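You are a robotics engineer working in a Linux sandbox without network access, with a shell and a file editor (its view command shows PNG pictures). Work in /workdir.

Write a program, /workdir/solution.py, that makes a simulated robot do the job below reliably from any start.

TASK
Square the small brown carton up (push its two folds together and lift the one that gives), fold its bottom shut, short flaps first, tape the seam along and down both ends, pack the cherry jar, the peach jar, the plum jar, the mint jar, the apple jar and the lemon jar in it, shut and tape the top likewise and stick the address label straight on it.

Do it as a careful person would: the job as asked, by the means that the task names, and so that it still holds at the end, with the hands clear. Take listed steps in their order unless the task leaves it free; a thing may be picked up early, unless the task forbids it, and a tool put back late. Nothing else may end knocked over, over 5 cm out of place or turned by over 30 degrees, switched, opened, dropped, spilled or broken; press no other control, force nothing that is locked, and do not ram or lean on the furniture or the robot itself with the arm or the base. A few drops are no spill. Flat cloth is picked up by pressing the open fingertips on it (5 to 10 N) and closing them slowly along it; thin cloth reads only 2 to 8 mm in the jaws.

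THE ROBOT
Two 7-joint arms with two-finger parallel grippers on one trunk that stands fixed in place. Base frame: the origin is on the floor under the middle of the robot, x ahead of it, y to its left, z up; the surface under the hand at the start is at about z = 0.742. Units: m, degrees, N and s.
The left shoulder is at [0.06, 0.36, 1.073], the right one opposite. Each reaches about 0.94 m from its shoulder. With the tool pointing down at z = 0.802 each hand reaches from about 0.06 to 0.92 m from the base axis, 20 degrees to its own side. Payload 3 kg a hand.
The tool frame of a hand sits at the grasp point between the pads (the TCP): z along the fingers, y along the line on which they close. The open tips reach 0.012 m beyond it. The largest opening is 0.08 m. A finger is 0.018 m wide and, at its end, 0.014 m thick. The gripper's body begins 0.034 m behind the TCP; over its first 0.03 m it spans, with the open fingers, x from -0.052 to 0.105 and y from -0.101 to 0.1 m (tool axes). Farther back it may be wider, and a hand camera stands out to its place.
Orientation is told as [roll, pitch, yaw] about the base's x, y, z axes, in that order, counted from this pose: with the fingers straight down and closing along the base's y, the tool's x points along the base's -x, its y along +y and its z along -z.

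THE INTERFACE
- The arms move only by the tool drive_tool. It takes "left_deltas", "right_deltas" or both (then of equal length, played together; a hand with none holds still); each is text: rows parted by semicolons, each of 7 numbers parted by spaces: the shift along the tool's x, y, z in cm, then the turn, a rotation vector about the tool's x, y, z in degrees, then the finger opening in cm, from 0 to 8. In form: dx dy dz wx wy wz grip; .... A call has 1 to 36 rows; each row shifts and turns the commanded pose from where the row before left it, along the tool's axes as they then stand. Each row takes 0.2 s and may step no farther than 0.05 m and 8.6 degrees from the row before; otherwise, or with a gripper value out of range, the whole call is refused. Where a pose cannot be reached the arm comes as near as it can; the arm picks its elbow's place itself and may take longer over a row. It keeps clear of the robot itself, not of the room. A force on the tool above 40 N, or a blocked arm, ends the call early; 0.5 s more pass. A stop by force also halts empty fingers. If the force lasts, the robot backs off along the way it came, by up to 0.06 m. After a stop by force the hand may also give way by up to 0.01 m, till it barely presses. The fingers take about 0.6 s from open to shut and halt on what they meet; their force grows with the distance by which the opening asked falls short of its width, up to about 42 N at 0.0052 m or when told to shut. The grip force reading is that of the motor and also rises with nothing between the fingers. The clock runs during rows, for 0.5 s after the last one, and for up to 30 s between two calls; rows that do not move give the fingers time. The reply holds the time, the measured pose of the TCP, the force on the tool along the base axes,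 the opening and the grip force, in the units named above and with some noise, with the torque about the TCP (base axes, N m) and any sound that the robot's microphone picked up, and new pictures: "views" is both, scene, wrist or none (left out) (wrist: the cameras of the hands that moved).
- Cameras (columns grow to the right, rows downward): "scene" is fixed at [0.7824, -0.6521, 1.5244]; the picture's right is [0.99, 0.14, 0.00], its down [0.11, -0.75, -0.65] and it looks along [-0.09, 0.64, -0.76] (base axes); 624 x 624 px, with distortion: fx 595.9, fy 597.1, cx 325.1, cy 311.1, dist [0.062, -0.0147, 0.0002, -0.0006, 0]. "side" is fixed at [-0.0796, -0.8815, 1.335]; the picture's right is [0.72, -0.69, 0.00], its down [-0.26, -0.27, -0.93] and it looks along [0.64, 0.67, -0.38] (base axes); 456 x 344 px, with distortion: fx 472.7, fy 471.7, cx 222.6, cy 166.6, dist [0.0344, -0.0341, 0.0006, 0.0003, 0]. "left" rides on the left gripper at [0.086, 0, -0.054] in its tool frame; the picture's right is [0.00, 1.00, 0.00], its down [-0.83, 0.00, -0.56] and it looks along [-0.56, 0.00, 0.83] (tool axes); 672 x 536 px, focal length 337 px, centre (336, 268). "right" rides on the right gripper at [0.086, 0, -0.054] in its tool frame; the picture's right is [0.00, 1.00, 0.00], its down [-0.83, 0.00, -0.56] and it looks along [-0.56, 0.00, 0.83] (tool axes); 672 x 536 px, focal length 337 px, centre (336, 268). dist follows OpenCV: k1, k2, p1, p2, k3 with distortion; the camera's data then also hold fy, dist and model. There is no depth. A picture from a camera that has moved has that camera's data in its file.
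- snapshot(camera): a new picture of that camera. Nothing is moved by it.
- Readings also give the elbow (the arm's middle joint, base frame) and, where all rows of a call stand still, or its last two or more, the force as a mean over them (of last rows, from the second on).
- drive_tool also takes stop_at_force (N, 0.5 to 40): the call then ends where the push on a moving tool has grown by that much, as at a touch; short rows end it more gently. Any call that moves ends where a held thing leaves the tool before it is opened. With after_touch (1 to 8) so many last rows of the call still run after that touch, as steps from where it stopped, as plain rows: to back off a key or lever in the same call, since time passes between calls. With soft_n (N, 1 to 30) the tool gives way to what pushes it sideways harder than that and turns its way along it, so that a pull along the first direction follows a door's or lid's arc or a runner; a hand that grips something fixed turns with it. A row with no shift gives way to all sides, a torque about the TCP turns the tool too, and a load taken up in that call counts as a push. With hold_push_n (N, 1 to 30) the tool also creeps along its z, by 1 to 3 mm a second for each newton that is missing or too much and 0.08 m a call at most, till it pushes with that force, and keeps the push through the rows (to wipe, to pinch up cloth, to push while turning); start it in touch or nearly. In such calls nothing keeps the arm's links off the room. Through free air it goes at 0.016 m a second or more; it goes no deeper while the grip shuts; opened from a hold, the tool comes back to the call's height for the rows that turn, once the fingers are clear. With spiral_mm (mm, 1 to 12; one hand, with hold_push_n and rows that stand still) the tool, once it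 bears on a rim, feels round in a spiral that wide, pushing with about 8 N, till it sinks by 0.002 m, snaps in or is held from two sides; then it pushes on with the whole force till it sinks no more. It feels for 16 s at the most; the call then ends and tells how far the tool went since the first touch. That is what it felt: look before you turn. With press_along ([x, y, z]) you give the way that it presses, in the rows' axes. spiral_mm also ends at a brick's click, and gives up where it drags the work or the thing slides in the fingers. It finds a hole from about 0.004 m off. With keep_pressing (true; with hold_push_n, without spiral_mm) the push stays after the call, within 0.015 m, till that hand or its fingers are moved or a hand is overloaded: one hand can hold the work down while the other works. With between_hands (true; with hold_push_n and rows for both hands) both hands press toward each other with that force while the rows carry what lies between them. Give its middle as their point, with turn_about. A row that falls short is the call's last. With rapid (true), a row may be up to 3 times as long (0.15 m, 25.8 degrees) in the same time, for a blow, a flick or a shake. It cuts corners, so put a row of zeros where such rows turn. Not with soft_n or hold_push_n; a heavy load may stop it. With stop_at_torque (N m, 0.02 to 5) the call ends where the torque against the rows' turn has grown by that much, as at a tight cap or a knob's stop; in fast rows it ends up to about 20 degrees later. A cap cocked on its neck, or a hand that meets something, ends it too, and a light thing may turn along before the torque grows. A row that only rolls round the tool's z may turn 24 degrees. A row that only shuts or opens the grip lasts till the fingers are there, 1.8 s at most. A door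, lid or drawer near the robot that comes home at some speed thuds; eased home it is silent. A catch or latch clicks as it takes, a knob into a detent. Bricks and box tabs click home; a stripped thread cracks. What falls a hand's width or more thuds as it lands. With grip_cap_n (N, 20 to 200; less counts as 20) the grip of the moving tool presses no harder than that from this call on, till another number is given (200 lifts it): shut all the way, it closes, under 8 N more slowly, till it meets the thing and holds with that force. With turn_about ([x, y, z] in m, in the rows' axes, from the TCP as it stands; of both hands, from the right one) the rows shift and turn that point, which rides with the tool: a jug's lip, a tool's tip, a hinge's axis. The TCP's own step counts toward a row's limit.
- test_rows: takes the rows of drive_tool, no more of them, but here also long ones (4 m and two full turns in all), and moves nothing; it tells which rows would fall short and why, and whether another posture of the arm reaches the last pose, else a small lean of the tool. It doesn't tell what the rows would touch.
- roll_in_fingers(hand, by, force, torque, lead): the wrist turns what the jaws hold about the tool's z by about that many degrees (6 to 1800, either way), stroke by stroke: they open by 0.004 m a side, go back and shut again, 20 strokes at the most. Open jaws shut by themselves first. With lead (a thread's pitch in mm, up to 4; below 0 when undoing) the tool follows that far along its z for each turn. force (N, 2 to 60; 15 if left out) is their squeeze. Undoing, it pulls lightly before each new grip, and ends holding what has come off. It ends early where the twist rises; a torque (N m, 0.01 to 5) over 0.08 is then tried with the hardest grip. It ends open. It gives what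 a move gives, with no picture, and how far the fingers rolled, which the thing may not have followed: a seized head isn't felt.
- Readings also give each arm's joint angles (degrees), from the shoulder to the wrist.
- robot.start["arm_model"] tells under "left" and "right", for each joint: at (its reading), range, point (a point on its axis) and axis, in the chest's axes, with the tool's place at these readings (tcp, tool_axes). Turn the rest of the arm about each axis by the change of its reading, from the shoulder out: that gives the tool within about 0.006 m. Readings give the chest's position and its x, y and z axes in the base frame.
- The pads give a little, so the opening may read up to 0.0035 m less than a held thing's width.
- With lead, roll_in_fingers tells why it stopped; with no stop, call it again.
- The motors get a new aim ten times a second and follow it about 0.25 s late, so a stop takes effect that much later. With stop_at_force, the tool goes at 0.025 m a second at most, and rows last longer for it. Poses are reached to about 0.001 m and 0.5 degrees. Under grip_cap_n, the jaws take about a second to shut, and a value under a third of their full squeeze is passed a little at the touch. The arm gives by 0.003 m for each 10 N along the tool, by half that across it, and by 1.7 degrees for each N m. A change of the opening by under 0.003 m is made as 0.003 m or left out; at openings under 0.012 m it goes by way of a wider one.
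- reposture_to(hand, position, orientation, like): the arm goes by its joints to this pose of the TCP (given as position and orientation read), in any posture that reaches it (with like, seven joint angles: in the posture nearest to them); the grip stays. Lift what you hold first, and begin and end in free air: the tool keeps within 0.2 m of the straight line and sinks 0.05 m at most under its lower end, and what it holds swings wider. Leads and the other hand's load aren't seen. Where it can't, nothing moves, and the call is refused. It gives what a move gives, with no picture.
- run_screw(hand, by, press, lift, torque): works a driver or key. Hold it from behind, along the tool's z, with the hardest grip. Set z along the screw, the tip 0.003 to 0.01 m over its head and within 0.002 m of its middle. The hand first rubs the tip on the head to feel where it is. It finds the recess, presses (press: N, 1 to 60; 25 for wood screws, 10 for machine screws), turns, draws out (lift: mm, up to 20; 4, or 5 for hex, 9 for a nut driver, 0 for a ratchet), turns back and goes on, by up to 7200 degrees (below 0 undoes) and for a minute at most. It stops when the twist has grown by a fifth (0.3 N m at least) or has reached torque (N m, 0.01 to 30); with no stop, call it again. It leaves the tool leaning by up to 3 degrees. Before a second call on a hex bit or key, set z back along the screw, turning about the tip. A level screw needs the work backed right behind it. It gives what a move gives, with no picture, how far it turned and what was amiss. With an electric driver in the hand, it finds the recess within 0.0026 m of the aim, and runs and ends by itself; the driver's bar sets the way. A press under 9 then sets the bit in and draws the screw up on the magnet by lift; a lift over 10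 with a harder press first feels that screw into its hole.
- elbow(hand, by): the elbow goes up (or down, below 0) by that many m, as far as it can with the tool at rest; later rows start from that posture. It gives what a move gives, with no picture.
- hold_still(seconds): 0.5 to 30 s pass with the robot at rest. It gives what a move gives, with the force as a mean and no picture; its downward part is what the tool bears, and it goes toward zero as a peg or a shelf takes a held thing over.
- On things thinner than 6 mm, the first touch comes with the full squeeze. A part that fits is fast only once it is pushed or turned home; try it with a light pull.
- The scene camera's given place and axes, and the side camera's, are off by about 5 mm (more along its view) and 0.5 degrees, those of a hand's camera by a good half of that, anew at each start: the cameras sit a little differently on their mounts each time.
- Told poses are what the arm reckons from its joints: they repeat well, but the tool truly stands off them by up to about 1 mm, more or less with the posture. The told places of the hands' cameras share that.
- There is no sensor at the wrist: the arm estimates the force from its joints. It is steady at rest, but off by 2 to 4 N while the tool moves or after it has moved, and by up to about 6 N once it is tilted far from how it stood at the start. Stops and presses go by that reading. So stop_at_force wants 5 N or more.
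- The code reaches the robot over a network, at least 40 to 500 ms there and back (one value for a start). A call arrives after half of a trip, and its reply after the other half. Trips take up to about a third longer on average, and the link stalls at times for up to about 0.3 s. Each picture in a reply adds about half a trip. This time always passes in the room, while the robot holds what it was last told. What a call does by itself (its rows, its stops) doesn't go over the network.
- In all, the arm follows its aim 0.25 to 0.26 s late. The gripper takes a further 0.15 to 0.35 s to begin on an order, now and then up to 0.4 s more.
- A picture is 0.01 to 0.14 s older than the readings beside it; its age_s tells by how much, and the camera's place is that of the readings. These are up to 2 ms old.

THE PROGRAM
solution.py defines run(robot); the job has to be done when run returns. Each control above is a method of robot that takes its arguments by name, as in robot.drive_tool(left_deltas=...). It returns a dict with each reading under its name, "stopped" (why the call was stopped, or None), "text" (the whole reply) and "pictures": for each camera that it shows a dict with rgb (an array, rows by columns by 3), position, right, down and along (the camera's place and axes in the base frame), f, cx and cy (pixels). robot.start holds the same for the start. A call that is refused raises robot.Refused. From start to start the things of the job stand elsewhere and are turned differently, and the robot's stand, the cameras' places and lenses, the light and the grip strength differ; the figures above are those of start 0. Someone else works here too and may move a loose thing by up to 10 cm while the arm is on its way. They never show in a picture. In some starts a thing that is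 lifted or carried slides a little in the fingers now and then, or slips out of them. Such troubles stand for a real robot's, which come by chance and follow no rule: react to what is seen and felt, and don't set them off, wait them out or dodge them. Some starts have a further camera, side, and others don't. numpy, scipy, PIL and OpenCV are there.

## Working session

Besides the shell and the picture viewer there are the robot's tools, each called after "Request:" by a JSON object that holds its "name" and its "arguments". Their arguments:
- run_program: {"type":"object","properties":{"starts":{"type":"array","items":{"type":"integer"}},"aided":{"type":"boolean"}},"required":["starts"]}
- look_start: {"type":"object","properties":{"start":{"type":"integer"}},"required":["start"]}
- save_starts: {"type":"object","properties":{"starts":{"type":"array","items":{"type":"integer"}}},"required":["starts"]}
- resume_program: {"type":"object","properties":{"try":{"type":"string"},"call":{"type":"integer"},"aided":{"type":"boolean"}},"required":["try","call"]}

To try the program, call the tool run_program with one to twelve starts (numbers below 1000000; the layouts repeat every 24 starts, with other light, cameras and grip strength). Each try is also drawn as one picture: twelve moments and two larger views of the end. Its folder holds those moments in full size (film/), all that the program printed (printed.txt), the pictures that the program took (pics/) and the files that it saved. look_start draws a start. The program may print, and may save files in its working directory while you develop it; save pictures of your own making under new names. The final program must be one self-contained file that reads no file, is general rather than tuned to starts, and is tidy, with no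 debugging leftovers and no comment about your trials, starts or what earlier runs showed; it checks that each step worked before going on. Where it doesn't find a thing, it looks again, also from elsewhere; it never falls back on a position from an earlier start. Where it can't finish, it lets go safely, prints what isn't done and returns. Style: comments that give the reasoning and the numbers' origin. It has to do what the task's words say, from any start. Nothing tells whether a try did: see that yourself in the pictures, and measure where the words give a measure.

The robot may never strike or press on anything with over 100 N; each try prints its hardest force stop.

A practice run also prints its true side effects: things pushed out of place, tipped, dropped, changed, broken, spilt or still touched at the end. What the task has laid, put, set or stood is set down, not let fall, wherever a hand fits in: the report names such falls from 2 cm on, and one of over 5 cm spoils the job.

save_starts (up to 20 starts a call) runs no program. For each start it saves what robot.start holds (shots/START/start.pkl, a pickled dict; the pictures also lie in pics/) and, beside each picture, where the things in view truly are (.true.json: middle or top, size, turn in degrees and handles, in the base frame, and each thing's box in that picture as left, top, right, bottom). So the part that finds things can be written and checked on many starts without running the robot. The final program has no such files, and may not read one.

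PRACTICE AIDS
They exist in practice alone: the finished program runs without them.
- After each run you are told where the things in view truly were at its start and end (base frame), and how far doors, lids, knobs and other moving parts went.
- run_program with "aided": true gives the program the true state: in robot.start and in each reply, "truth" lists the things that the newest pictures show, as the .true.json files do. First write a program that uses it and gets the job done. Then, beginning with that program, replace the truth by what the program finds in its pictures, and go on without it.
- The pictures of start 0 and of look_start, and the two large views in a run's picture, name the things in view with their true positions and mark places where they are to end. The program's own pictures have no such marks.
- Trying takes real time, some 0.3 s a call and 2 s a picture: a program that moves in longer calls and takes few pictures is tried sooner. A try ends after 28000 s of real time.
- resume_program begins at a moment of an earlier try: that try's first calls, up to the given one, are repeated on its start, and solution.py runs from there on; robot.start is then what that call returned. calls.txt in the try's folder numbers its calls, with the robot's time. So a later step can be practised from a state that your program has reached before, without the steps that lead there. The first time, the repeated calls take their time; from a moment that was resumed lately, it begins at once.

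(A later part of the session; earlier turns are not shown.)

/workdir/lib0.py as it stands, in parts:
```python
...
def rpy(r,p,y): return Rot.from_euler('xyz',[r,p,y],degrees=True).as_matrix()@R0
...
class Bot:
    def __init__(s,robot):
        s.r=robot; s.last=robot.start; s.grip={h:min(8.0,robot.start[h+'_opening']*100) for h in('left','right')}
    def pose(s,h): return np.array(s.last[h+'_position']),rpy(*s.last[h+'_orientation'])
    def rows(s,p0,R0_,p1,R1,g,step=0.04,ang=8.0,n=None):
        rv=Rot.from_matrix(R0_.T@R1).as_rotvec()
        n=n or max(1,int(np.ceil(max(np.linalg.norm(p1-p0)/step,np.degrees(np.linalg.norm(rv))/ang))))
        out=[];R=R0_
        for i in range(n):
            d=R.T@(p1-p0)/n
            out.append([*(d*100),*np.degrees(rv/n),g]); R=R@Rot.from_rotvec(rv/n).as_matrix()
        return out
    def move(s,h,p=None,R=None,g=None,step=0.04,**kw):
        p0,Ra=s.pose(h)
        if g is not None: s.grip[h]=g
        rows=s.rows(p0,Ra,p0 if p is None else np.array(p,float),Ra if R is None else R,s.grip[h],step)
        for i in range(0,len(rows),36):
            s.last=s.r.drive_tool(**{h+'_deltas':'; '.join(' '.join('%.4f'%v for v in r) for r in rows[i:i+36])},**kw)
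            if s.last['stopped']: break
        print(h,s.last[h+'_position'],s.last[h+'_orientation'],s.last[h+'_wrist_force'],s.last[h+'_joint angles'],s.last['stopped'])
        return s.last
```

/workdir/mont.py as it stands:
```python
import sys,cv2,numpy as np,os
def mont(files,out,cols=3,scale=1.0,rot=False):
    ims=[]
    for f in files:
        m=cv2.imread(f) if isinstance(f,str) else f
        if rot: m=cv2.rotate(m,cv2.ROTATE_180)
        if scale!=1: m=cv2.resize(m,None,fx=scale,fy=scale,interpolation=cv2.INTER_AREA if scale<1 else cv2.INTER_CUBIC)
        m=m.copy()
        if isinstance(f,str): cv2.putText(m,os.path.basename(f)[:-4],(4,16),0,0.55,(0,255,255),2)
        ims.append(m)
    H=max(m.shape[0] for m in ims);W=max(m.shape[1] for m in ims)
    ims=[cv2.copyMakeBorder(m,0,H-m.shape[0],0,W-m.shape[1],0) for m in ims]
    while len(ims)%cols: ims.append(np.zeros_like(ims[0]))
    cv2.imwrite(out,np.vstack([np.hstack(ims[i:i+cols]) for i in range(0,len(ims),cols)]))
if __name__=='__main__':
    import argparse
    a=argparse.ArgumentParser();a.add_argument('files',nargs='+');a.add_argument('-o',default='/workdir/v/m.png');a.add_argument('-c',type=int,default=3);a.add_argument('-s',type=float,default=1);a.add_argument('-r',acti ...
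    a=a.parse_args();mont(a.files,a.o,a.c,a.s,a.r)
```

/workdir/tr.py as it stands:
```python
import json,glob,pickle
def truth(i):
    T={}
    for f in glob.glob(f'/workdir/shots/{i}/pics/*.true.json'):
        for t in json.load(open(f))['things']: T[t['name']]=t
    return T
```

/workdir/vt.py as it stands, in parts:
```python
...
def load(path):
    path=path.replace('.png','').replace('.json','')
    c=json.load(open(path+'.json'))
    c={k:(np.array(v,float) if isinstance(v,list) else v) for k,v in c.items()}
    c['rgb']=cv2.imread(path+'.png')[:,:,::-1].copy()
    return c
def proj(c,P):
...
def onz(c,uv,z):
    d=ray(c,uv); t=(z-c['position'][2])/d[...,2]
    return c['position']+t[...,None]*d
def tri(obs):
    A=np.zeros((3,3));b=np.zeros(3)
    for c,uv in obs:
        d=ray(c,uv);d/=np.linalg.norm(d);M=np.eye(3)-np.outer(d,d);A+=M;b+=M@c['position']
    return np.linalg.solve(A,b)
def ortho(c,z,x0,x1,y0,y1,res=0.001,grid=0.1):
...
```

View /workdir/v/a.png

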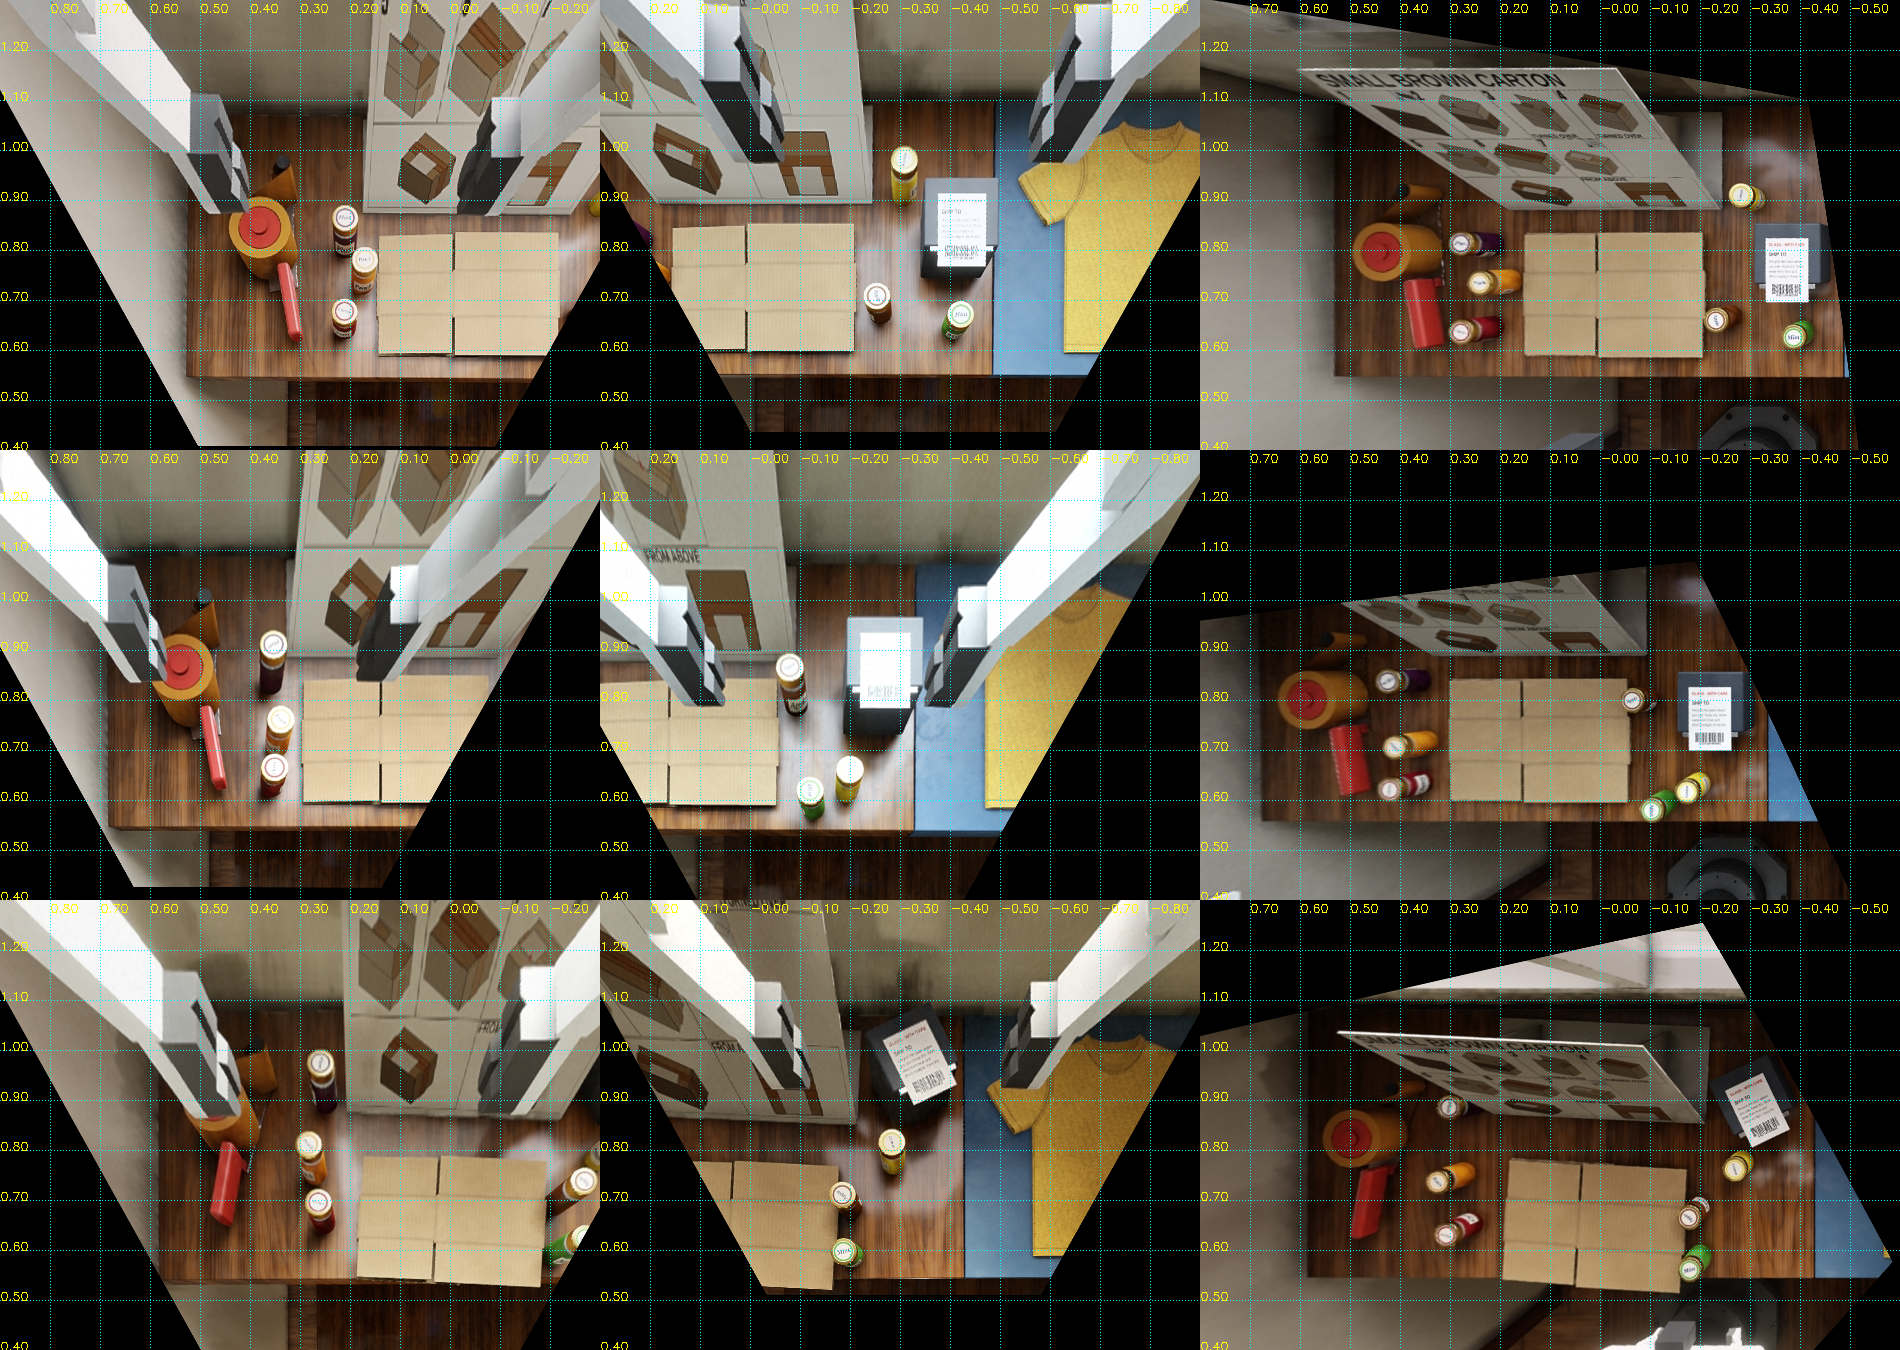

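```bash
cd /workdir; python3 -c "
from vt import *
np.set_printoptions(precision=4,suppress=True)
c=load('shots/0/pics/000_left')
print('wall/skirting',onz(c,[[467,5],[437,148]],0.1),onz(c,[[405,5],[393,148]],0.0))
P='runs/003_start0/pics/'
def un(u,v): return (671-u,535-v)
c1,c3=load(P+'001_left'),load(P+'003_left')
sc=load('shots/0/pics/000_scene')
print('board top right',tri([(c1,un(787/1.4,111/1.4)),(sc,(621,363))]))
print('board top left',tri([(c1,un(240/1.4,111/1.4)),(sc,(572,137))]))
print('board foot',tri([(c1,un(243/1.4,499/1.4)),(c3,un(20/1.4,(1287-750)/1.4))]),tri([(c1,un(785/1.4,499/1.4)),(c3,un(755/1.4,(1293-750)/1.4))]))
ims=[]
for n,z in(('009',0.797),('011',0.797),('009',0.745),('011',0.745)):
    ims.append(ortho(load(P+n+'_left'),z,0.66,0.96,0.28,0.44,res=0.00035,grid=0.02))
cv2.imwrite('v/a.png',np.hstack(ims))
"
```

```text
wall/skirting [[0.3708 0.5226 0.1   ]
 [0.7042 0.506  0.1   ]] [[0.3638 0.3903 0.    ]
 [0.7299 0.3926 0.    ]]
board top right [ 1.035  -0.2417  1.0026]
board top left [1.0355 0.1781 1.0034]
board foot [0.8816 0.1745 0.7452] [ 0.8806 -0.2417  0.7438]
```

View /workdir/v/a.png

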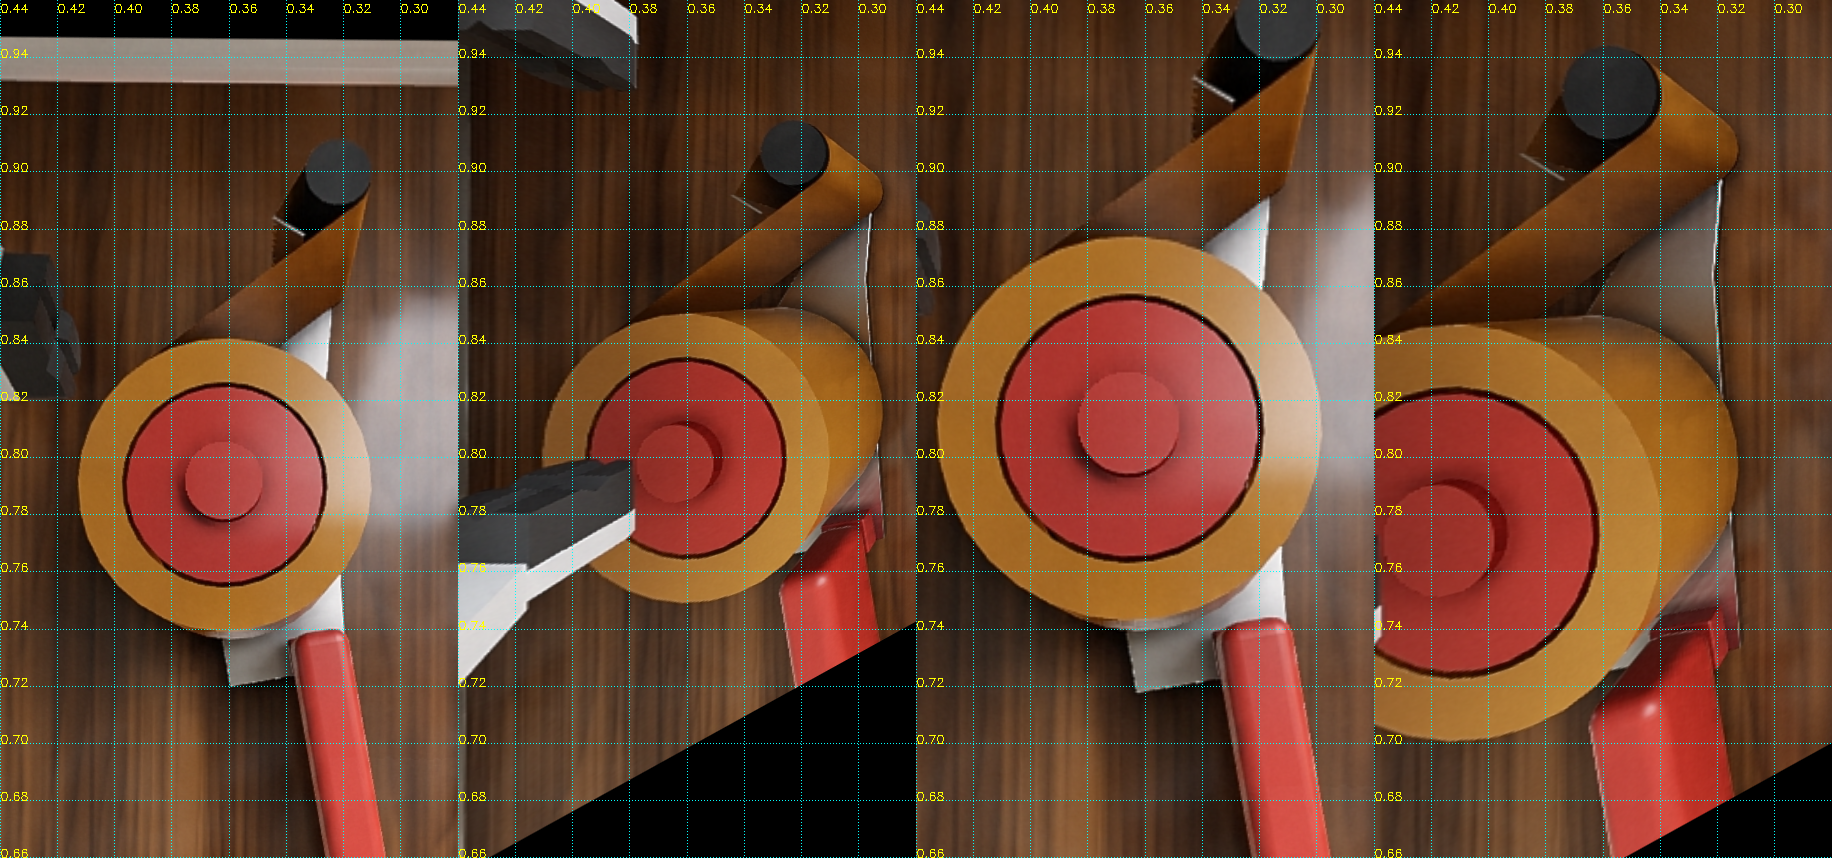

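```bash
cd /workdir; cat lib0.py > solution.py; cat >> solution.py <<'E'
def run(robot):
    b=Bot(robot)
    b.move('right',[0.62,-0.08,1.08],rpy(0,0,0))
    b.move('left',[0.62,0.19,1.17],rpy(0,0,-90))
    b.move('left',[0.62,0.16,1.2],Rot.from_euler('x',-45,degrees=True).as_matrix()@rpy(0,0,-90),g=8)
    L=[]
    for yaw,g in((0,8),(90,8),(90,0),(0,0),(-90,4)):
        r=b.move('right',[0.62,-0.08,1.08],rpy(0,0,yaw),g=g)
        robot.hold_still(seconds=1)
        robot.snapshot(camera='left')
        L.append((r['right_position'],r['right_orientation']))
    pickle.dump(L,open('poses.pkl','wb'))
    for i in range(6):
        r=robot.drive_tool(right_deltas='0 0 0 0 0 0 4; 0 0 0 0 0 0 4'); print(r['right_position'],r['right_orientation'],r['clock'],r['right_wrist_force'])
    for i in range(6):
        r=robot.drive_tool(right_deltas='%d 0 0 0 0 0 4'%(4*(-1)**i)); print(r['right_position'],r['right_orientation'],r['clock'],r['right_wrist_force'])
    for i in range(4):
        r=robot.hold_still(seconds=0.5); print(r['right_position'],r['right_orientation'],r['clock'],r['right_wrist_force'])
    import os; print(os.getcwd(), os.path.exists('/workdir/lib0.py'))
E
```

```text
(no output)
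```

Request:
{"name": "run_program", "arguments": {"starts": [2]}}

```text
start 2: the program ran to its end; ended at 53 s after 34 calls; force stops 0; side effects: none; picture: runs/004_start2/film.png
truly, at the start (base frame, m): small brown carton middle [0.644, 0.107, 0.744], turned -89.0 degrees; cherry jar middle [0.597, 0.315, 0.77], turned 15.0 degrees; small brown carton inside top [0.604, 0.107, 0.82], turned -89.0 degrees; peach jar middle [0.686, 0.281, 0.77], turned -89.0 degrees; plum jar middle [0.786, 0.284, 0.77], turned -80.0 degrees; mint jar middle [0.66, -0.287, 0.77], turned -102.0 degrees; apple jar middle [0.563, -0.226, 0.77], turned 66.0 degrees; lemon jar middle [0.804, -0.218, 0.77], turned -120.0 degrees; address label middle [0.769, -0.336, 0.817], turned -98.0 degrees; small brown carton left bottom flap middle [0.563, 0.136, 0.75], turned to 0.0 degrees (shut 90.0, open 0.0); small brown carton front bottom flap middle [0.56, 0.106, 0.744], turned to 0.0 degrees (shut 90.0, open 0.0); small brown carton left wall middle [0.643, 0.137, 0.75], turned to 2.0 degrees (shut 90.0, open 0.0); small brown carton left top flap middle [0.723, 0.139, 0.75], turned to 0.0 degrees (shut 90.0, open 0.0); small brown carton front top flap middle [0.728, 0.109, 0.744], turned to 0.0 degrees (shut 90.0, open 0.0); small brown carton back bottom flap middle [0.563, -0.044, 0.753], turned to 0.0 degrees (shut 90.0, open 0.0); label feeder middle [0.795, -0.34, 0.779], turned -98.0 degrees
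truly, at the end (base frame, m): small brown carton middle [0.644, 0.107, 0.744], turned -89.0 degrees; cherry jar middle [0.597, 0.315, 0.77], turned 15.0 degrees; small brown carton inside top [0.604, 0.107, 0.82], turned -89.0 degrees; peach jar middle [0.686, 0.281, 0.77], turned -89.0 degrees; plum jar middle [0.786, 0.284, 0.77], turned -80.0 degrees; mint jar middle [0.66, -0.287, 0.77], turned -102.0 degrees; apple jar middle [0.563, -0.226, 0.77], turned 66.0 degrees; lemon jar middle [0.804, -0.218, 0.77], turned -120.0 degrees; address label middle [0.769, -0.336, 0.817], turned -98.0 degrees; small brown carton back wall middle [0.646, -0.043, 0.753], turned to 178.0 degrees (shut 90.0, open 0.0); small brown carton back bottom flap middle [0.563, -0.044, 0.753], turned to 0.0 degrees (shut 90.0, open 0.0); small brown carton right wall middle [0.647, -0.073, 0.746], turned to 2.0 degrees (shut 90.0, open 0.0); small brown carton right bottom flap middle [0.567, -0.074, 0.746], turned to -0.0 degrees (shut 90.0, open 0.0); small brown carton back top flap middle [0.73, -0.041, 0.753], turned to 0.0 degrees (shut 90.0, open 0.0); small brown carton right top flap middle [0.727, -0.071, 0.746], turned to -0.0 degrees (shut 90.0, open 0.0); small brown carton front bottom flap middle [0.56, 0.106, 0.744], turned to 0.0 degrees (shut 90.0, open 0.0)
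truly, parts that move: small brown carton left bottom flap turns from 90 (shut) to 0 (open) degrees: 0 at the start, 0 to 0 on the way, 0 at the end; small brown carton front bottom flap turns from 90 (shut) to 0 (open) degrees: 0 at the start, 0 to 0 on the way, 0 at the end; small brown carton left wall turns from 90 (shut) to 0 (open) degrees: 2 at the start, 2 to 2 on the way, 2 at the end; small brown carton left top flap turns from 90 (shut) to 0 (open) degrees: 0 at the start, 0 to 0 on the way, 0 at the end; small brown carton front top flap turns from 90 (shut) to 0 (open) degrees: 0 at the start, 0 to 0 on the way, 0 at the end; small brown carton back bottom flap turns from 90 (shut) to 0 (open) degrees: 0 at the start, 0 to 0 on the way, 0 at the end; small brown carton back wall turns from 90 (shut) to 0 (open) degrees: 178 at the start, 178 to 178 on the way, 178 at the end; small brown carton right wall turns from 90 (shut) to 0 (open) degrees: 2 at the start, 2 to 2 on the way, 2 at the end
right [0.6203, -0.0797, 1.0802] [-0.2, 0.1, -0.1] [-0.6, -0.3, -1.0] [15.0, 13.7, 12.8, 99.5, -3.4, 67.3, 29.0] None
left [0.6198, 0.1908, 1.1693] [-0.2, 0.0, -90.1] [-2.1, -0.7, -1.7] [12.5, 4.1, 4.4, 98.8, -0.3, 77.3, -73.1] None
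left [0.62, 0.159, 1.2011] [0.3, -45.1, -89.9] [0.3, 0.3, -4.4] [6.7, 0.3, 0.8, 106.8, 47.4, 72.4, -97.1] None
right [0.6194, -0.08, 1.0799] [0.0, 0.0, -0.1] [-0.5, -0.7, -1.5] [14.9, 13.4, 12.9, 100.0, -3.2, 67.0, 28.8] None
right [0.6202, -0.0806, 1.0799] [0.1, 0.2, 90.2] [-1.9, -1.0, -0.3] [7.7, 14.2, 20.8, 99.7, -5.5, 67.3, -60.1] None
right [0.6199, -0.0796, 1.0799] [-0.2, -0.2, 90.2] [-1.1, -0.9, -0.8] [7.6, 13.9, 20.9, 100.1, -5.2, 66.7, -60.2] None
right [0.6198, -0.0794, 1.0798] [-0.2, 0.0, -0.2] [0.6, 0.6, -0.4] [15.3, 13.6, 12.5, 99.7, -3.4, 67.2, 29.0] None
right [0.62, -0.0797, 1.0796] [-0.3, -0.1, -90.1] [0.1, 0.0, -0.7] [22.5, 13.4, 4.5, 99.6, -1.1, 67.3, 117.4] None
[0.6199, -0.0796, 1.0796] [-0.3, -0.1, -89.8] 32.9 [0.0, 0.1, -0.7]
[0.6199, -0.0796, 1.0796] [-0.3, -0.1, -89.8] 34.2 [0.1, 0.1, -0.6]
[0.6199, -0.0796, 1.0796] [-0.3, -0.1, -89.8] 35.5 [0.0, 0.1, -0.7]
[0.6199, -0.0796, 1.0796] [-0.3, -0.1, -89.8] 36.8 [0.1, 0.1, -0.8]
[0.6199, -0.0796, 1.0796] [-0.3, -0.1, -89.8] 38.1 [0.0, 0.1, -0.8]
[0.6199, -0.0796, 1.0796] [-0.3, -0.1, -89.8] 39.4 [0.1, 0.2, -0.7]
[0.6204, -0.0412, 1.0807] [-0.2, -0.1, -90.1] 40.4 [-0.8, -0.5, 0.1]
[0.6201, -0.0804, 1.0798] [-0.2, 0.0, -90.0] 41.7 [-0.5, -0.2, -0.3]
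[0.62, -0.04, 1.0802] [-0.2, -0.1, -90.0] 42.7 [-0.9, -1.4, -2.0]
[0.6202, -0.0804, 1.0798] [-0.2, 0.0, -90.0] 44.0 [-0.1, 0.4, -0.7]
[0.6199, -0.0399, 1.08] [-0.2, -0.1, -90.0] 45.1 [-1.1, 0.1, -0.5]
[0.62, -0.0793, 1.0798] [-0.2, 0.0, -89.9] 47.0 [-0.7, -0.1, -0.9]
[0.6205, -0.0786, 1.0797] [-0.2, 0.0, -89.9] 48.3 [-0.5, -0.1, -0.9]
[0.6205, -0.0787, 1.0798] [-0.2, 0.0, -89.9] 49.7 [-0.5, -0.1, -1.0]
[0.6205, -0.0786, 1.0798] [-0.2, 0.0, -89.9] 51.0 [-0.6, -0.2, -0.8]
[0.6205, -0.0787, 1.0798] [-0.2, 0.0, -89.9] 52.4 [-0.6, -0.1, -0.9]
/workdir/runs/004_start2 True
```

```bash
cd /workdir; ls runs/004_start2/pics/*.png | tail -5; python3 -c "
from vt import *
from lib0 import *
L=pickle.load(open('runs/004_start2/poses.pkl','rb'))
F=sorted(glob.glob('runs/004_start2/pics/*_left.png'))[1:]
ims=[]
for f,(p,o) in list(zip(F,L))[:4]:
    c=load(f);R=rpy(*o);p=np.array(p)
    ax=0 if abs(o[2])<45 else 1
    res=0.0006
    a=np.arange(-0.13,0.13,res); z=np.arange(-0.25,0.03,res)
    Z,A=np.meshgrid(z,a,indexing='ij')
    P=p+A[...,None]*R[:,ax]+Z[...,None]*R[:,2]
    uv=proj(c,P).astype(np.float32)
    m=cv2.remap(c['rgb'][:,:,::-1].copy(),uv[...,0],uv[...,1],cv2.INTER_LINEAR)
    for x in np.arange(-0.12,0.121,0.02):
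        r=int((x+0.13)/res); m[::4,r]=(0,0,255); cv2.putText(m,'%d'%round(x*1000),(r,10),0,0.3,(0,255,255),1)
    for x in np.arange(-0.24,0.021,0.02):
        r=int((x+0.25)/res); m[r,::4]=(0,0,255); cv2.putText(m,'%d'%round(x*1000),(0,r),0,0.3,(0,255,255),1)
    ims.append(m); print((c['position']-p)@R)
cv2.imwrite('v/a.png',np.hstack(ims))
"
```

```text
runs/004_start2/pics/008_left.png
runs/004_start2/pics/012_left.png
runs/004_start2/pics/015_left.png
runs/004_start2/pics/019_left.png
runs/004_start2/pics/023_left.png
[ 0.00089114  0.33869896 -0.0979    ]
[-3.38857972e-01  8.88976025e-05 -9.90834345e-02]
[-0.33854006 -0.00081815 -0.0967166 ]
[ 0.00188018  0.33775135 -0.09917958]
```

View /workdir/v/a.png

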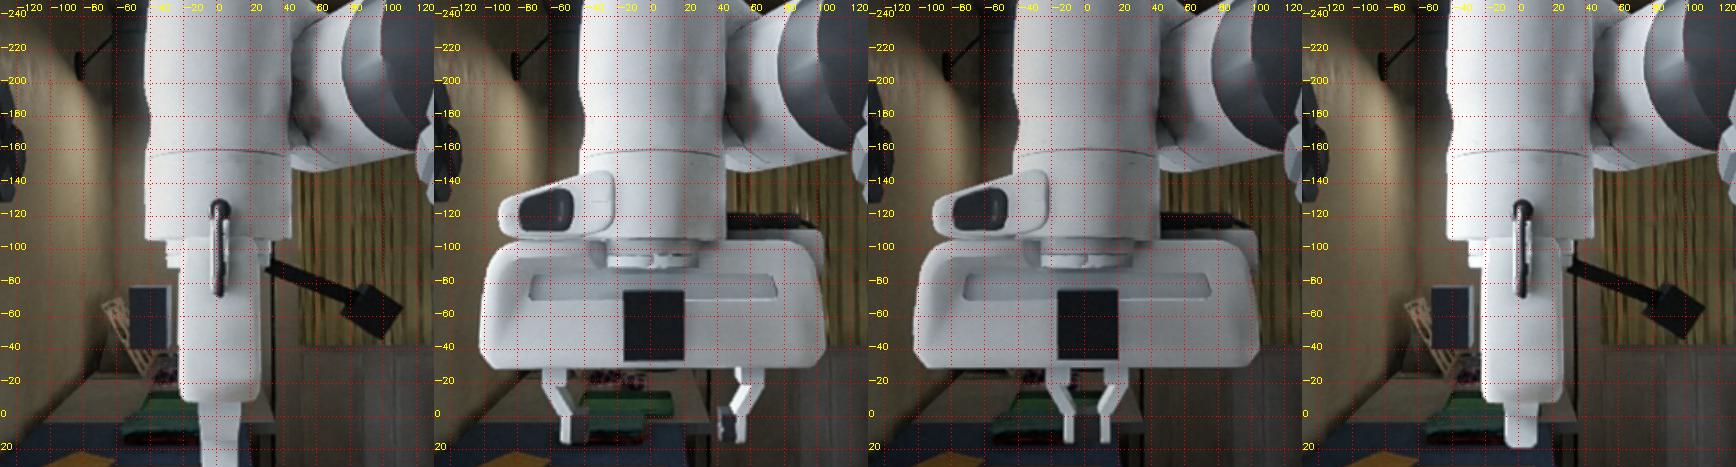

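```bash
cd /workdir
cat > lib1.py <<'E'
import numpy as np, cv2, time, pickle, json
from scipy.spatial.transform import Rotation as Rot
np.set_printoptions(precision=4,suppress=True,linewidth=200)
R0=np.diag([-1.,1.,-1.])
X,Y,Z=np.eye(3)
TZ=0.742
def rpy(r,p,y): return Rot.from_euler('xyz',[r,p,y],degrees=True).as_matrix()@R0
def rot(ax,deg): return Rot.from_rotvec(np.asarray(ax,float)/np.linalg.norm(ax)*np.radians(deg)).as_matrix()
def to_rpy(R): return Rot.from_matrix(R@R0.T).as_euler('xyz',degrees=True)
def V(*a): return np.array(a,float)
def unit(a): return a/np.linalg.norm(a)
def sind(a): return np.sin(np.radians(a))
def cosd(a): return np.cos(np.radians(a))
H2=('left','right')
class Bot:
    def __init__(s,robot):
        s.r=robot; s.last=robot.start; s.grip={h:min(8.0,robot.start[h+'_opening']*100) for h in H2}
        for h in H2:
            if robot.start[h+'_grip_force']>8: s.grip[h]=0.0
        s.T={}; s.note(robot.start)
    def note(s,r):
        for t in r.get('truth',[]): s.T[t['name'].replace('small brown ','')]=t
    def pose(s,h): return np.array(s.last[h+'_position']),rpy(*s.last[h+'_orientation'])
    def show(s,hs=H2,tag=''):
        for h in hs: print(' ',tag,h[0],s.last[h+'_position'],s.last[h+'_orientation'],'F',s.last[h+'_wrist_force'],'T',s.last[h+'_torque'],'g',s.last[h+'_opening'],s.last[h+'_grip_force'],[round(q) for q in s.last[h+'_joint angles']],s.last['stopped'] or '',s.last.get('sound',''))
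    def path(s,ways,step=0.04,ang=8.0,quiet=False,wait=0,**kw):
        """ways: {hand:[(p,R,g),...]} equal lengths"""
        hs=list(ways); cur={h:s.pose(h) for h in hs}; seq={h:[] for h in hs}
        for i in range(len(ways[hs[0]])):
            n=1;tg={}
            for h in hs:
                p,R,g=ways[h][i]
                p=cur[h][0] if p is None else np.array(p,float); R=cur[h][1] if R is None else R
                if g is not None: s.grip[h]=g
                rv=Rot.from_matrix(cur[h][1].T@R).as_rotvec(); tg[h]=(p,R,rv)
                n=max(n,int(np.ceil(max(np.linalg.norm(p-cur[h][0])/step,np.degrees(np.linalg.norm(rv))/ang)-1e-6)))
            for h in hs:
                p,R,rv=tg[h]
                for k in range(1,n+1): seq[h].append((cur[h][0]+(p-cur[h][0])*k/n,cur[h][1]@Rot.from_rotvec(rv*k/n).as_matrix(),s.grip[h]))
                cur[h]=(p,R)
        for h in hs: seq[h]+= [seq[h][-1]]*wait
        N=len(seq[hs[0]]); views=kw.pop('views',None); i=0
        while i<N:
            args={}
            for h in hs:
                p,R=s.pose(h); rows=[]
                for q,Q,g in seq[h][i:i+36]:
                    d=R.T@(q-p); w=Rot.from_matrix(R.T@Q).as_rotvec(degrees=True)
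                    if np.linalg.norm(d)>0.0495: d*=0.0495/np.linalg.norm(d)
                    if np.linalg.norm(w)>8.55: w*=8.55/np.linalg.norm(w)
                    rows.append(' '.join('%.4f'%v for v in (*(d*100),*w,g))); p=p+R@d; R=R@Rot.from_rotvec(w,degrees=True).as_matrix()
                args[h+'_deltas']='; '.join(rows)
            i+=36
            if i>=N and views: args['views']=views
            s.last=s.r.drive_tool(**args,**kw); s.note(s.last)
            if s.last['stopped']: break
        if not quiet: s.show(hs)
        return s.last
    def move(s,h,p=None,R=None,g=None,**kw): return s.path({h:[(p,R,g)]},**kw)
    def both(s,l,r,**kw): return s.path({'left':[l],'right':[r]},**kw)
    def snap(s,cam,pr=True):
        r=s.r.snapshot(camera=cam); s.note(r)
        if pr and 'truth' in r:
            print('  snap',cam,'; '.join(t['name'].replace('small brown carton','c')+' '+(str(t['now']) if 'now' in t else str(t['centre'])+' yaw %s tilt %s'%(t.get('yaw'),t.get('tilt'))) for t in r['truth'] if 'carton' in t['name'] and 'inside' not in t['name']))
        return r['pictures'][cam]
    def still(s,t=0.5): s.last=s.r.hold_still(seconds=t); s.show(); return s.last
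E
cat > solution.py <<'E'
import sys; sys.path.insert(0,'/workdir')
from lib1 import *
def run(robot):
    b=Bot(robot)
    c=V(*b.T['carton']['centre']); yaw=b.T['carton']['yaw']+90
    Rc=rot(Z,yaw); a=Rc@Y; e=Rc@X
    RL=Rc@rot(X,8)@rpy(0,0,-90); RR=Rc@rot(X,-8)@rpy(0,0,90)
    pl=c+a*(0.105+0.018); pr=c-a*(0.255+0.018); pl[2]=pr[2]=TZ+0.015
    b.both((pl+Z*0.1,RL,5),(pr+Z*0.1,RR,5))
    b.both((pl,RL,5),(pr,RR,5),step=0.02,views='wrist',wait=2)
    b.move('left',pl-a*0.009,RL,step=0.005,wait=2)
    b.move('right',pr+a*0.03,RR,step=0.002,stop_at_force=7)
    b.still()
    for i in range(2):
        b.last=robot.drive_tool(left_deltas='0 0 0 0 0 0 5;0 0 0 0 0 0 5',right_deltas='0 0 0 0 0 0 5;0 0 0 0 0 0 5'); b.show()
    b.snap('scene')
    p0=b.pose('right')[0]; l0=b.pose('left')[0]
    for ph in (4,8,14,22,30):
        d=0.15*(1-cosd(ph))+0.001
        b.both((l0-a*d/2,RL,5),(p0+a*d/2+Z*0.15*sind(ph),RR,5),step=0.005,wait=2)
        b.snap('right')
    b.snap('scene')
    b.both((l0+Z*0.0,RL,5),(b.pose('right')[0]-a*0.04,RR,5),step=0.005,wait=2)
    b.snap('right');b.snap('scene')
E
```

```text
(no output)
```

Request:
{"name": "run_program", "arguments": {"starts": [2], "aided": true}}

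```text
start 2: the program ran to its end; ended at 33 s after 22 calls; force stops 0; side effects: none; picture: runs/005_start2/film.png
truly, at the start (base frame, m): small brown carton middle [0.644, 0.107, 0.744], turned -89.0 degrees; cherry jar middle [0.597, 0.315, 0.77], turned 15.0 degrees; small brown carton inside top [0.604, 0.107, 0.82], turned -89.0 degrees; peach jar middle [0.686, 0.281, 0.77], turned -89.0 degrees; plum jar middle [0.786, 0.284, 0.77], turned -80.0 degrees; mint jar middle [0.66, -0.287, 0.77], turned -102.0 degrees; apple jar middle [0.563, -0.226, 0.77], turned 66.0 degrees; lemon jar middle [0.804, -0.218, 0.77], turned -120.0 degrees; address label middle [0.769, -0.336, 0.817], turned -98.0 degrees; small brown carton left bottom flap middle [0.563, 0.136, 0.75], turned to 0.0 degrees (shut 90.0, open 0.0); small brown carton front bottom flap middle [0.56, 0.106, 0.744], turned to 0.0 degrees (shut 90.0, open 0.0); small brown carton left wall middle [0.643, 0.137, 0.75], turned to 2.0 degrees (shut 90.0, open 0.0); small brown carton left top flap middle [0.723, 0.139, 0.75], turned to 0.0 degrees (shut 90.0, open 0.0); small brown carton front top flap middle [0.728, 0.109, 0.744], turned to 0.0 degrees (shut 90.0, open 0.0); small brown carton back bottom flap middle [0.563, -0.044, 0.753], turned to 0.0 degrees (shut 90.0, open 0.0); label feeder middle [0.795, -0.34, 0.779], turned -98.0 degrees
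truly, at the end (base frame, m): small brown carton middle [0.645, 0.101, 0.744], turned -89.0 degrees; cherry jar middle [0.597, 0.315, 0.77], turned 15.0 degrees; small brown carton inside top [0.605, 0.1, 0.82], turned -89.0 degrees; peach jar middle [0.686, 0.281, 0.77], turned -89.0 degrees; plum jar middle [0.786, 0.284, 0.77], turned -80.0 degrees; mint jar middle [0.66, -0.287, 0.77], turned -102.0 degrees; apple jar middle [0.563, -0.226, 0.77], turned 66.0 degrees; lemon jar middle [0.804, -0.218, 0.77], turned -120.0 degrees; address label middle [0.769, -0.336, 0.817], turned -98.0 degrees; small brown carton left wall middle [0.644, 0.131, 0.75], turned to 2.0 degrees (shut 90.0, open 0.0); small brown carton left top flap middle [0.724, 0.132, 0.75], turned to 0.0 degrees (shut 90.0, open 0.0); small brown carton left bottom flap middle [0.564, 0.13, 0.75], turned to 0.0 degrees (shut 90.0, open 0.0); small brown carton right wall middle [0.647, -0.079, 0.746], turned to 2.0 degrees (shut 90.0, open 0.0); small brown carton front top flap middle [0.728, 0.102, 0.744], turned to 0.0 degrees (shut 90.0, open 0.0); small brown carton front bottom flap middle [0.561, 0.099, 0.744], turned to 0.0 degrees (shut 90.0, open 0.0); small brown carton back wall middle [0.647, -0.049, 0.753], turned to 178.0 degrees (shut 90.0, open 0.0)
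truly, parts that move: small brown carton left bottom flap turns from 90 (shut) to 0 (open) degrees: 0 at the start, 0 to 0 on the way, 0 at the end; small brown carton front bottom flap turns from 90 (shut) to 0 (open) degrees: 0 at the start, 0 to 0 on the way, 0 at the end; small brown carton left wall turns from 90 (shut) to 0 (open) degrees: 2 at the start, 2 to 2 on the way, 2 at the end; small brown carton left top flap turns from 90 (shut) to 0 (open) degrees: 0 at the start, 0 to 0 on the way, 0 at the end; small brown carton front top flap turns from 90 (shut) to 0 (open) degrees: 0 at the start, 0 to 0 on the way, 0 at the end; small brown carton back bottom flap turns from 90 (shut) to 0 (open) degrees: 0 at the start, 0 to 0 on the way, 0 at the end; small brown carton right wall turns from 90 (shut) to 0 (open) degrees: 2 at the start, 2 to 2 on the way, 2 at the end; small brown carton back wall turns from 90 (shut) to 0 (open) degrees: 178 at the start, 178 to 178 on the way, 178 at the end
 
  snap right c [0.645, 0.11, 0.744] yaw -89.0 tilt 0; c left wall 2.0; c right wall 2.0; c back wall 178.0; c left top flap 0.0; c left bottom flap 0.0; c right top flap -0.0; c right bottom flap -0.0
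   l [0.6428, 0.2219, 0.7568] [-0.2, 7.8, -89.0] F [0.4, -0.3, -1.0] T [0.12, 0.05, 0.18] g 0.0499 0.1 [9, 40, 5, 112, -20, 33, -58]  
   r [0.649, -0.1491, 0.7925] [0.2, 8.3, 91.2] F [-0.6, 0.5, -1.7] T [0.08, -0.11, -0.09] g 0.0499 0.0 [11, 39, 10, 106, -22, 41, -54]  
  snap right c [0.645, 0.109, 0.744] yaw -89.0 tilt 0; c left wall 2.0; c right wall 2.0; c left top flap 0.0; c left bottom flap 0.0; c back wall 178.0; c right top flap -0.0; c right bottom flap -0.0
   l [0.6424, 0.2179, 0.7568] [-0.2, 7.8, -89.0] F [-0.8, -0.1, -1.5] T [0.05, 0.01, 0.12] g 0.0499 0.1 [9, 40, 5, 111, -20, 33, -58]  
   r [0.6489, -0.1456, 0.8121] [0.2, 7.8, 90.9] F [-0.9, 1.1, -1.6] T [-0.03, -0.03, -0.02] g 0.0499 0.0 [11, 37, 11, 106, -21, 42, -55]  
  snap right c [0.645, 0.105, 0.744] yaw -89.0 tilt 0; c left wall 2.0; c right wall 2.0; c left top flap 0.0; c left bottom flap 0.0; c back wall 178.0; c right top flap -0.0; c right bottom flap -0.0
   l [0.6432, 0.2134, 0.7567] [0.1, 8.2, -89.0] F [-0.5, 0.1, -1.3] T [0.09, -0.02, 0.23] g 0.0499 0.0 [10, 40, 5, 111, -21, 33, -57]  
   r [0.6477, -0.1414, 0.8313] [0.2, 7.8, 90.9] F [-1.1, 0.4, -0.7] T [0.06, 0.01, 0.03] g 0.0499 0.0 [11, 35, 12, 106, -20, 44, -55]  
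  snap right c [0.645, 0.101, 0.744] yaw -89.0 tilt 0; c left wall 2.0; c right wall 2.0; c left top flap 0.0; c left bottom flap 0.0; c back wall 178.0; c right bottom flap -0.0; c right top flap -0.0
  snap scene c [0.645, 0.101, 0.744] yaw -89.0 tilt 0; c left wall 2.0; c right wall 2.0; c left top flap 0.0; c left bottom flap 0.0; c back wall 178.0; c right bottom flap -0.0; c right top flap -0.0
   l [0.6424, 0.2237, 0.7563] [0.1, 8.2, -89.0] F [-2.3, -1.6, -0.5] T [0.1, -0.11, -0.04] g 0.0499 0.1 [9, 40, 5, 112, -21, 32, -58]  
   r [0.6486, -0.1813, 0.8312] [-0.1, 8.2, 90.8] F [-1.1, 0.3, -1.2] T [0.1, 0.16, 0.1] g 0.0499 0.1 [8, 33, 11, 110, -21, 42, -58]  
  snap right c [0.645, 0.101, 0.744] yaw -89.0 tilt 0; c left wall 2.0; c left top flap 0.0; c left bottom flap 0.0; c right wall 2.0; c front top flap 0.0; c front bottom flap 0.0; c back wall 178.0
  snap scene c [0.645, 0.101, 0.744] yaw -89.0 tilt 0; c left wall 2.0; c left top flap 0.0; c left bottom flap 0.0; c right wall 2.0; c front top flap 0.0; c front bottom flap 0.0; c back wall 178.0
```

```bash
cd /workdir; head -24 runs/005_start2/printed.txt | cut -c1-170; ls runs/005_start2/pics/*.png; python3 mont.py -r -c 3 $(ls runs/005_start2/pics/*_{left,right}.png | grep -v 000_ | head -3) -o v/a.png
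```

```text
   l [0.6415, 0.2296, 0.8572] [0.1, 8.2, -89.2] F [-2.7, -2.3, -0.3] T [0.34, -0.13, 0.12] g 0.0499 0.1 [7, 27, 8, 115, -17, 41, -62]  
   r [0.6486, -0.1651, 0.857] [0.0, 8.3, 91.4] F [-1.4, 0.1, -0.9] T [0.19, -0.12, 0.06] g 0.0499 0.1 [9, 31, 12, 109, -20, 45, -58]  
   l [0.642, 0.2302, 0.7571] [-0.2, 7.8, -89.0] F [-1.6, -2.0, -1.2] T [0.31, -0.12, 0.16] g 0.0499 0.0 [8, 39, 5, 112, -21, 32, -59]  
   r [0.6485, -0.166, 0.7574] [-0.1, 7.9, 90.6] F [-0.3, 0.2, 0.3] T [0.15, -0.01, 0.14] g 0.0499 0.1 [11, 42, 9, 106, -23, 36, -54]  
   l [0.6423, 0.2209, 0.7572] [0.1, 8.2, -89.0] F [-1.5, -0.4, -1.0] T [0.11, -0.06, 0.08] g 0.0499 0.1 [9, 40, 5, 112, -21, 33, -58]  
   r [0.6487, -0.1517, 0.7561] [-0.1, 7.9, 90.6] F [-1.7, -0.3, -1.3] T [0.05, -0.16, 0.01] g 0.0499 0.1 [12, 43, 9, 105, -23, 37, -53] stopped in row 11 (right hand): th
   l [0.6425, 0.2242, 0.7568] [0.1, 8.2, -89.0] F [-1.7, -1.2, -0.6] T [0.23, -0.17, 0.07] g 0.0499 0.0 [9, 40, 5, 112, -21, 32, -58]  
   r [0.6487, -0.1518, 0.7561] [-0.1, 7.9, 90.6] F [-1.7, -0.2, -1.2] T [0.05, -0.16, 0.01] g 0.0499 0.0 [12, 43, 9, 105, -23, 37, -53]  
   l [0.6425, 0.2242, 0.7568] [0.1, 8.2, -89.0] F [-1.7, -1.3, -0.6] T [0.24, -0.17, 0.06] g 0.0499 0.1 [9, 40, 5, 112, -21, 32, -58]  
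   r [0.6487, -0.1518, 0.7561] [-0.1, 7.9, 90.6] F [-1.7, -0.1, -1.1] T [0.04, -0.14, 0.01] g 0.0499 0.1 [12, 43, 9, 105, -23, 37, -53]  
   l [0.6425, 0.2241, 0.7568] [0.1, 8.2, -89.0] F [-1.6, -1.2, -0.6] T [0.24, -0.17, 0.07] g 0.0499 0.0 [9, 40, 5, 112, -21, 32, -58]  
   r [0.6487, -0.1518, 0.7561] [-0.1, 7.9, 90.6] F [-1.8, -0.2, -1.2] T [0.05, -0.15, 0.01] g 0.0499 0.1 [12, 43, 9, 105, -23, 37, -53]  
  snap scene c [0.645, 0.112, 0.744] yaw -89.0 tilt 0; c left wall 2.0; c right wall 2.0; c back wall 178.0; c left bottom flap 0.0; c left top flap 0.0; c right top flap
   l [0.6419, 0.2234, 0.7569] [0.1, 8.2, -89.0] F [-1.8, -0.6, 0.0] T [0.11, -0.14, 0.13] g 0.0499 0.0 [9, 39, 5, 112, -21, 32, -58]  
   r [0.6486, -0.1516, 0.767] [-0.1, 7.9, 91.1] F [-1.3, 0.2, -0.1] T [0.08, 0.02, -0.23] g 0.0499 0.0 [11, 42, 9, 106, -23, 38, -54]  
  snap right c [0.644, 0.111, 0.744] yaw -89.0 tilt 0; c left wall 2.0; c right wall 2.0; c back wall 178.0; c left bottom flap 0.0; c left top flap 0.0; c right top flap
   l [0.6426, 0.2227, 0.7568] [0.1, 8.2, -89.0] F [-1.4, -1.7, 1.4] T [0.11, -0.1, 0.13] g 0.0499 0.0 [9, 40, 5, 112, -21, 32, -58]  
   r [0.6482, -0.1506, 0.7769] [-0.1, 7.9, 91.1] F [-0.8, 1.2, -0.5] T [-0.11, 0.06, -0.2] g 0.0499 0.1 [11, 41, 10, 106, -23, 38, -54]  
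  snap right c [0.645, 0.11, 0.744] yaw -89.0 tilt 0; c left wall 2.0; c right wall 2.0; c back wall 178.0; c left top flap 0.0; c left bottom flap 0.0; c right top flap 
   l [0.6428, 0.2219, 0.7568] [-0.2, 7.8, -89.0] F [0.4, -0.3, -1.0] T [0.12, 0.05, 0.18] g 0.0499 0.1 [9, 40, 5, 112, -20, 33, -58]  
   r [0.649, -0.1491, 0.7925] [0.2, 8.3, 91.2] F [-0.6, 0.5, -1.7] T [0.08, -0.11, -0.09] g 0.0499 0.0 [11, 39, 10, 106, -22, 41, -54]  
  snap right c [0.645, 0.109, 0.744] yaw -89.0 tilt 0; c left wall 2.0; c right wall 2.0; c left top flap 0.0; c left bottom flap 0.0; c back wall 178.0; c right top flap
   l [0.6424, 0.2179, 0.7568] [-0.2, 7.8, -89.0] F [-0.8, -0.1, -1.5] T [0.05, 0.01, 0.12] g 0.0499 0.1 [9, 40, 5, 111, -20, 33, -58]  
   r [0.6489, -0.1456, 0.8121] [0.2, 7.8, 90.9] F [-0.9, 1.1, -1.6] T [-0.03, -0.03, -0.02] g 0.0499 0.0 [11, 37, 11, 106, -21, 42, -55]  
runs/005_start2/pics/000_left.png
runs/005_start2/pics/000_right.png
runs/005_start2/pics/000_scene.png
runs/005_start2/pics/000_side.png
runs/005_start2/pics/002_left.png
runs/005_start2/pics/002_right.png
runs/005_start2/pics/010_scene.png
runs/005_start2/pics/012_right.png
runs/005_start2/pics/014_right.png
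runs/005_start2/pics/017_right.png
runs/005_start2/pics/019_right.png
runs/005_start2/pics/022_right.png
runs/005_start2/pics/023_scene.png
runs/005_start2/pics/025_right.png
runs/005_start2/pics/026_scene.png
```

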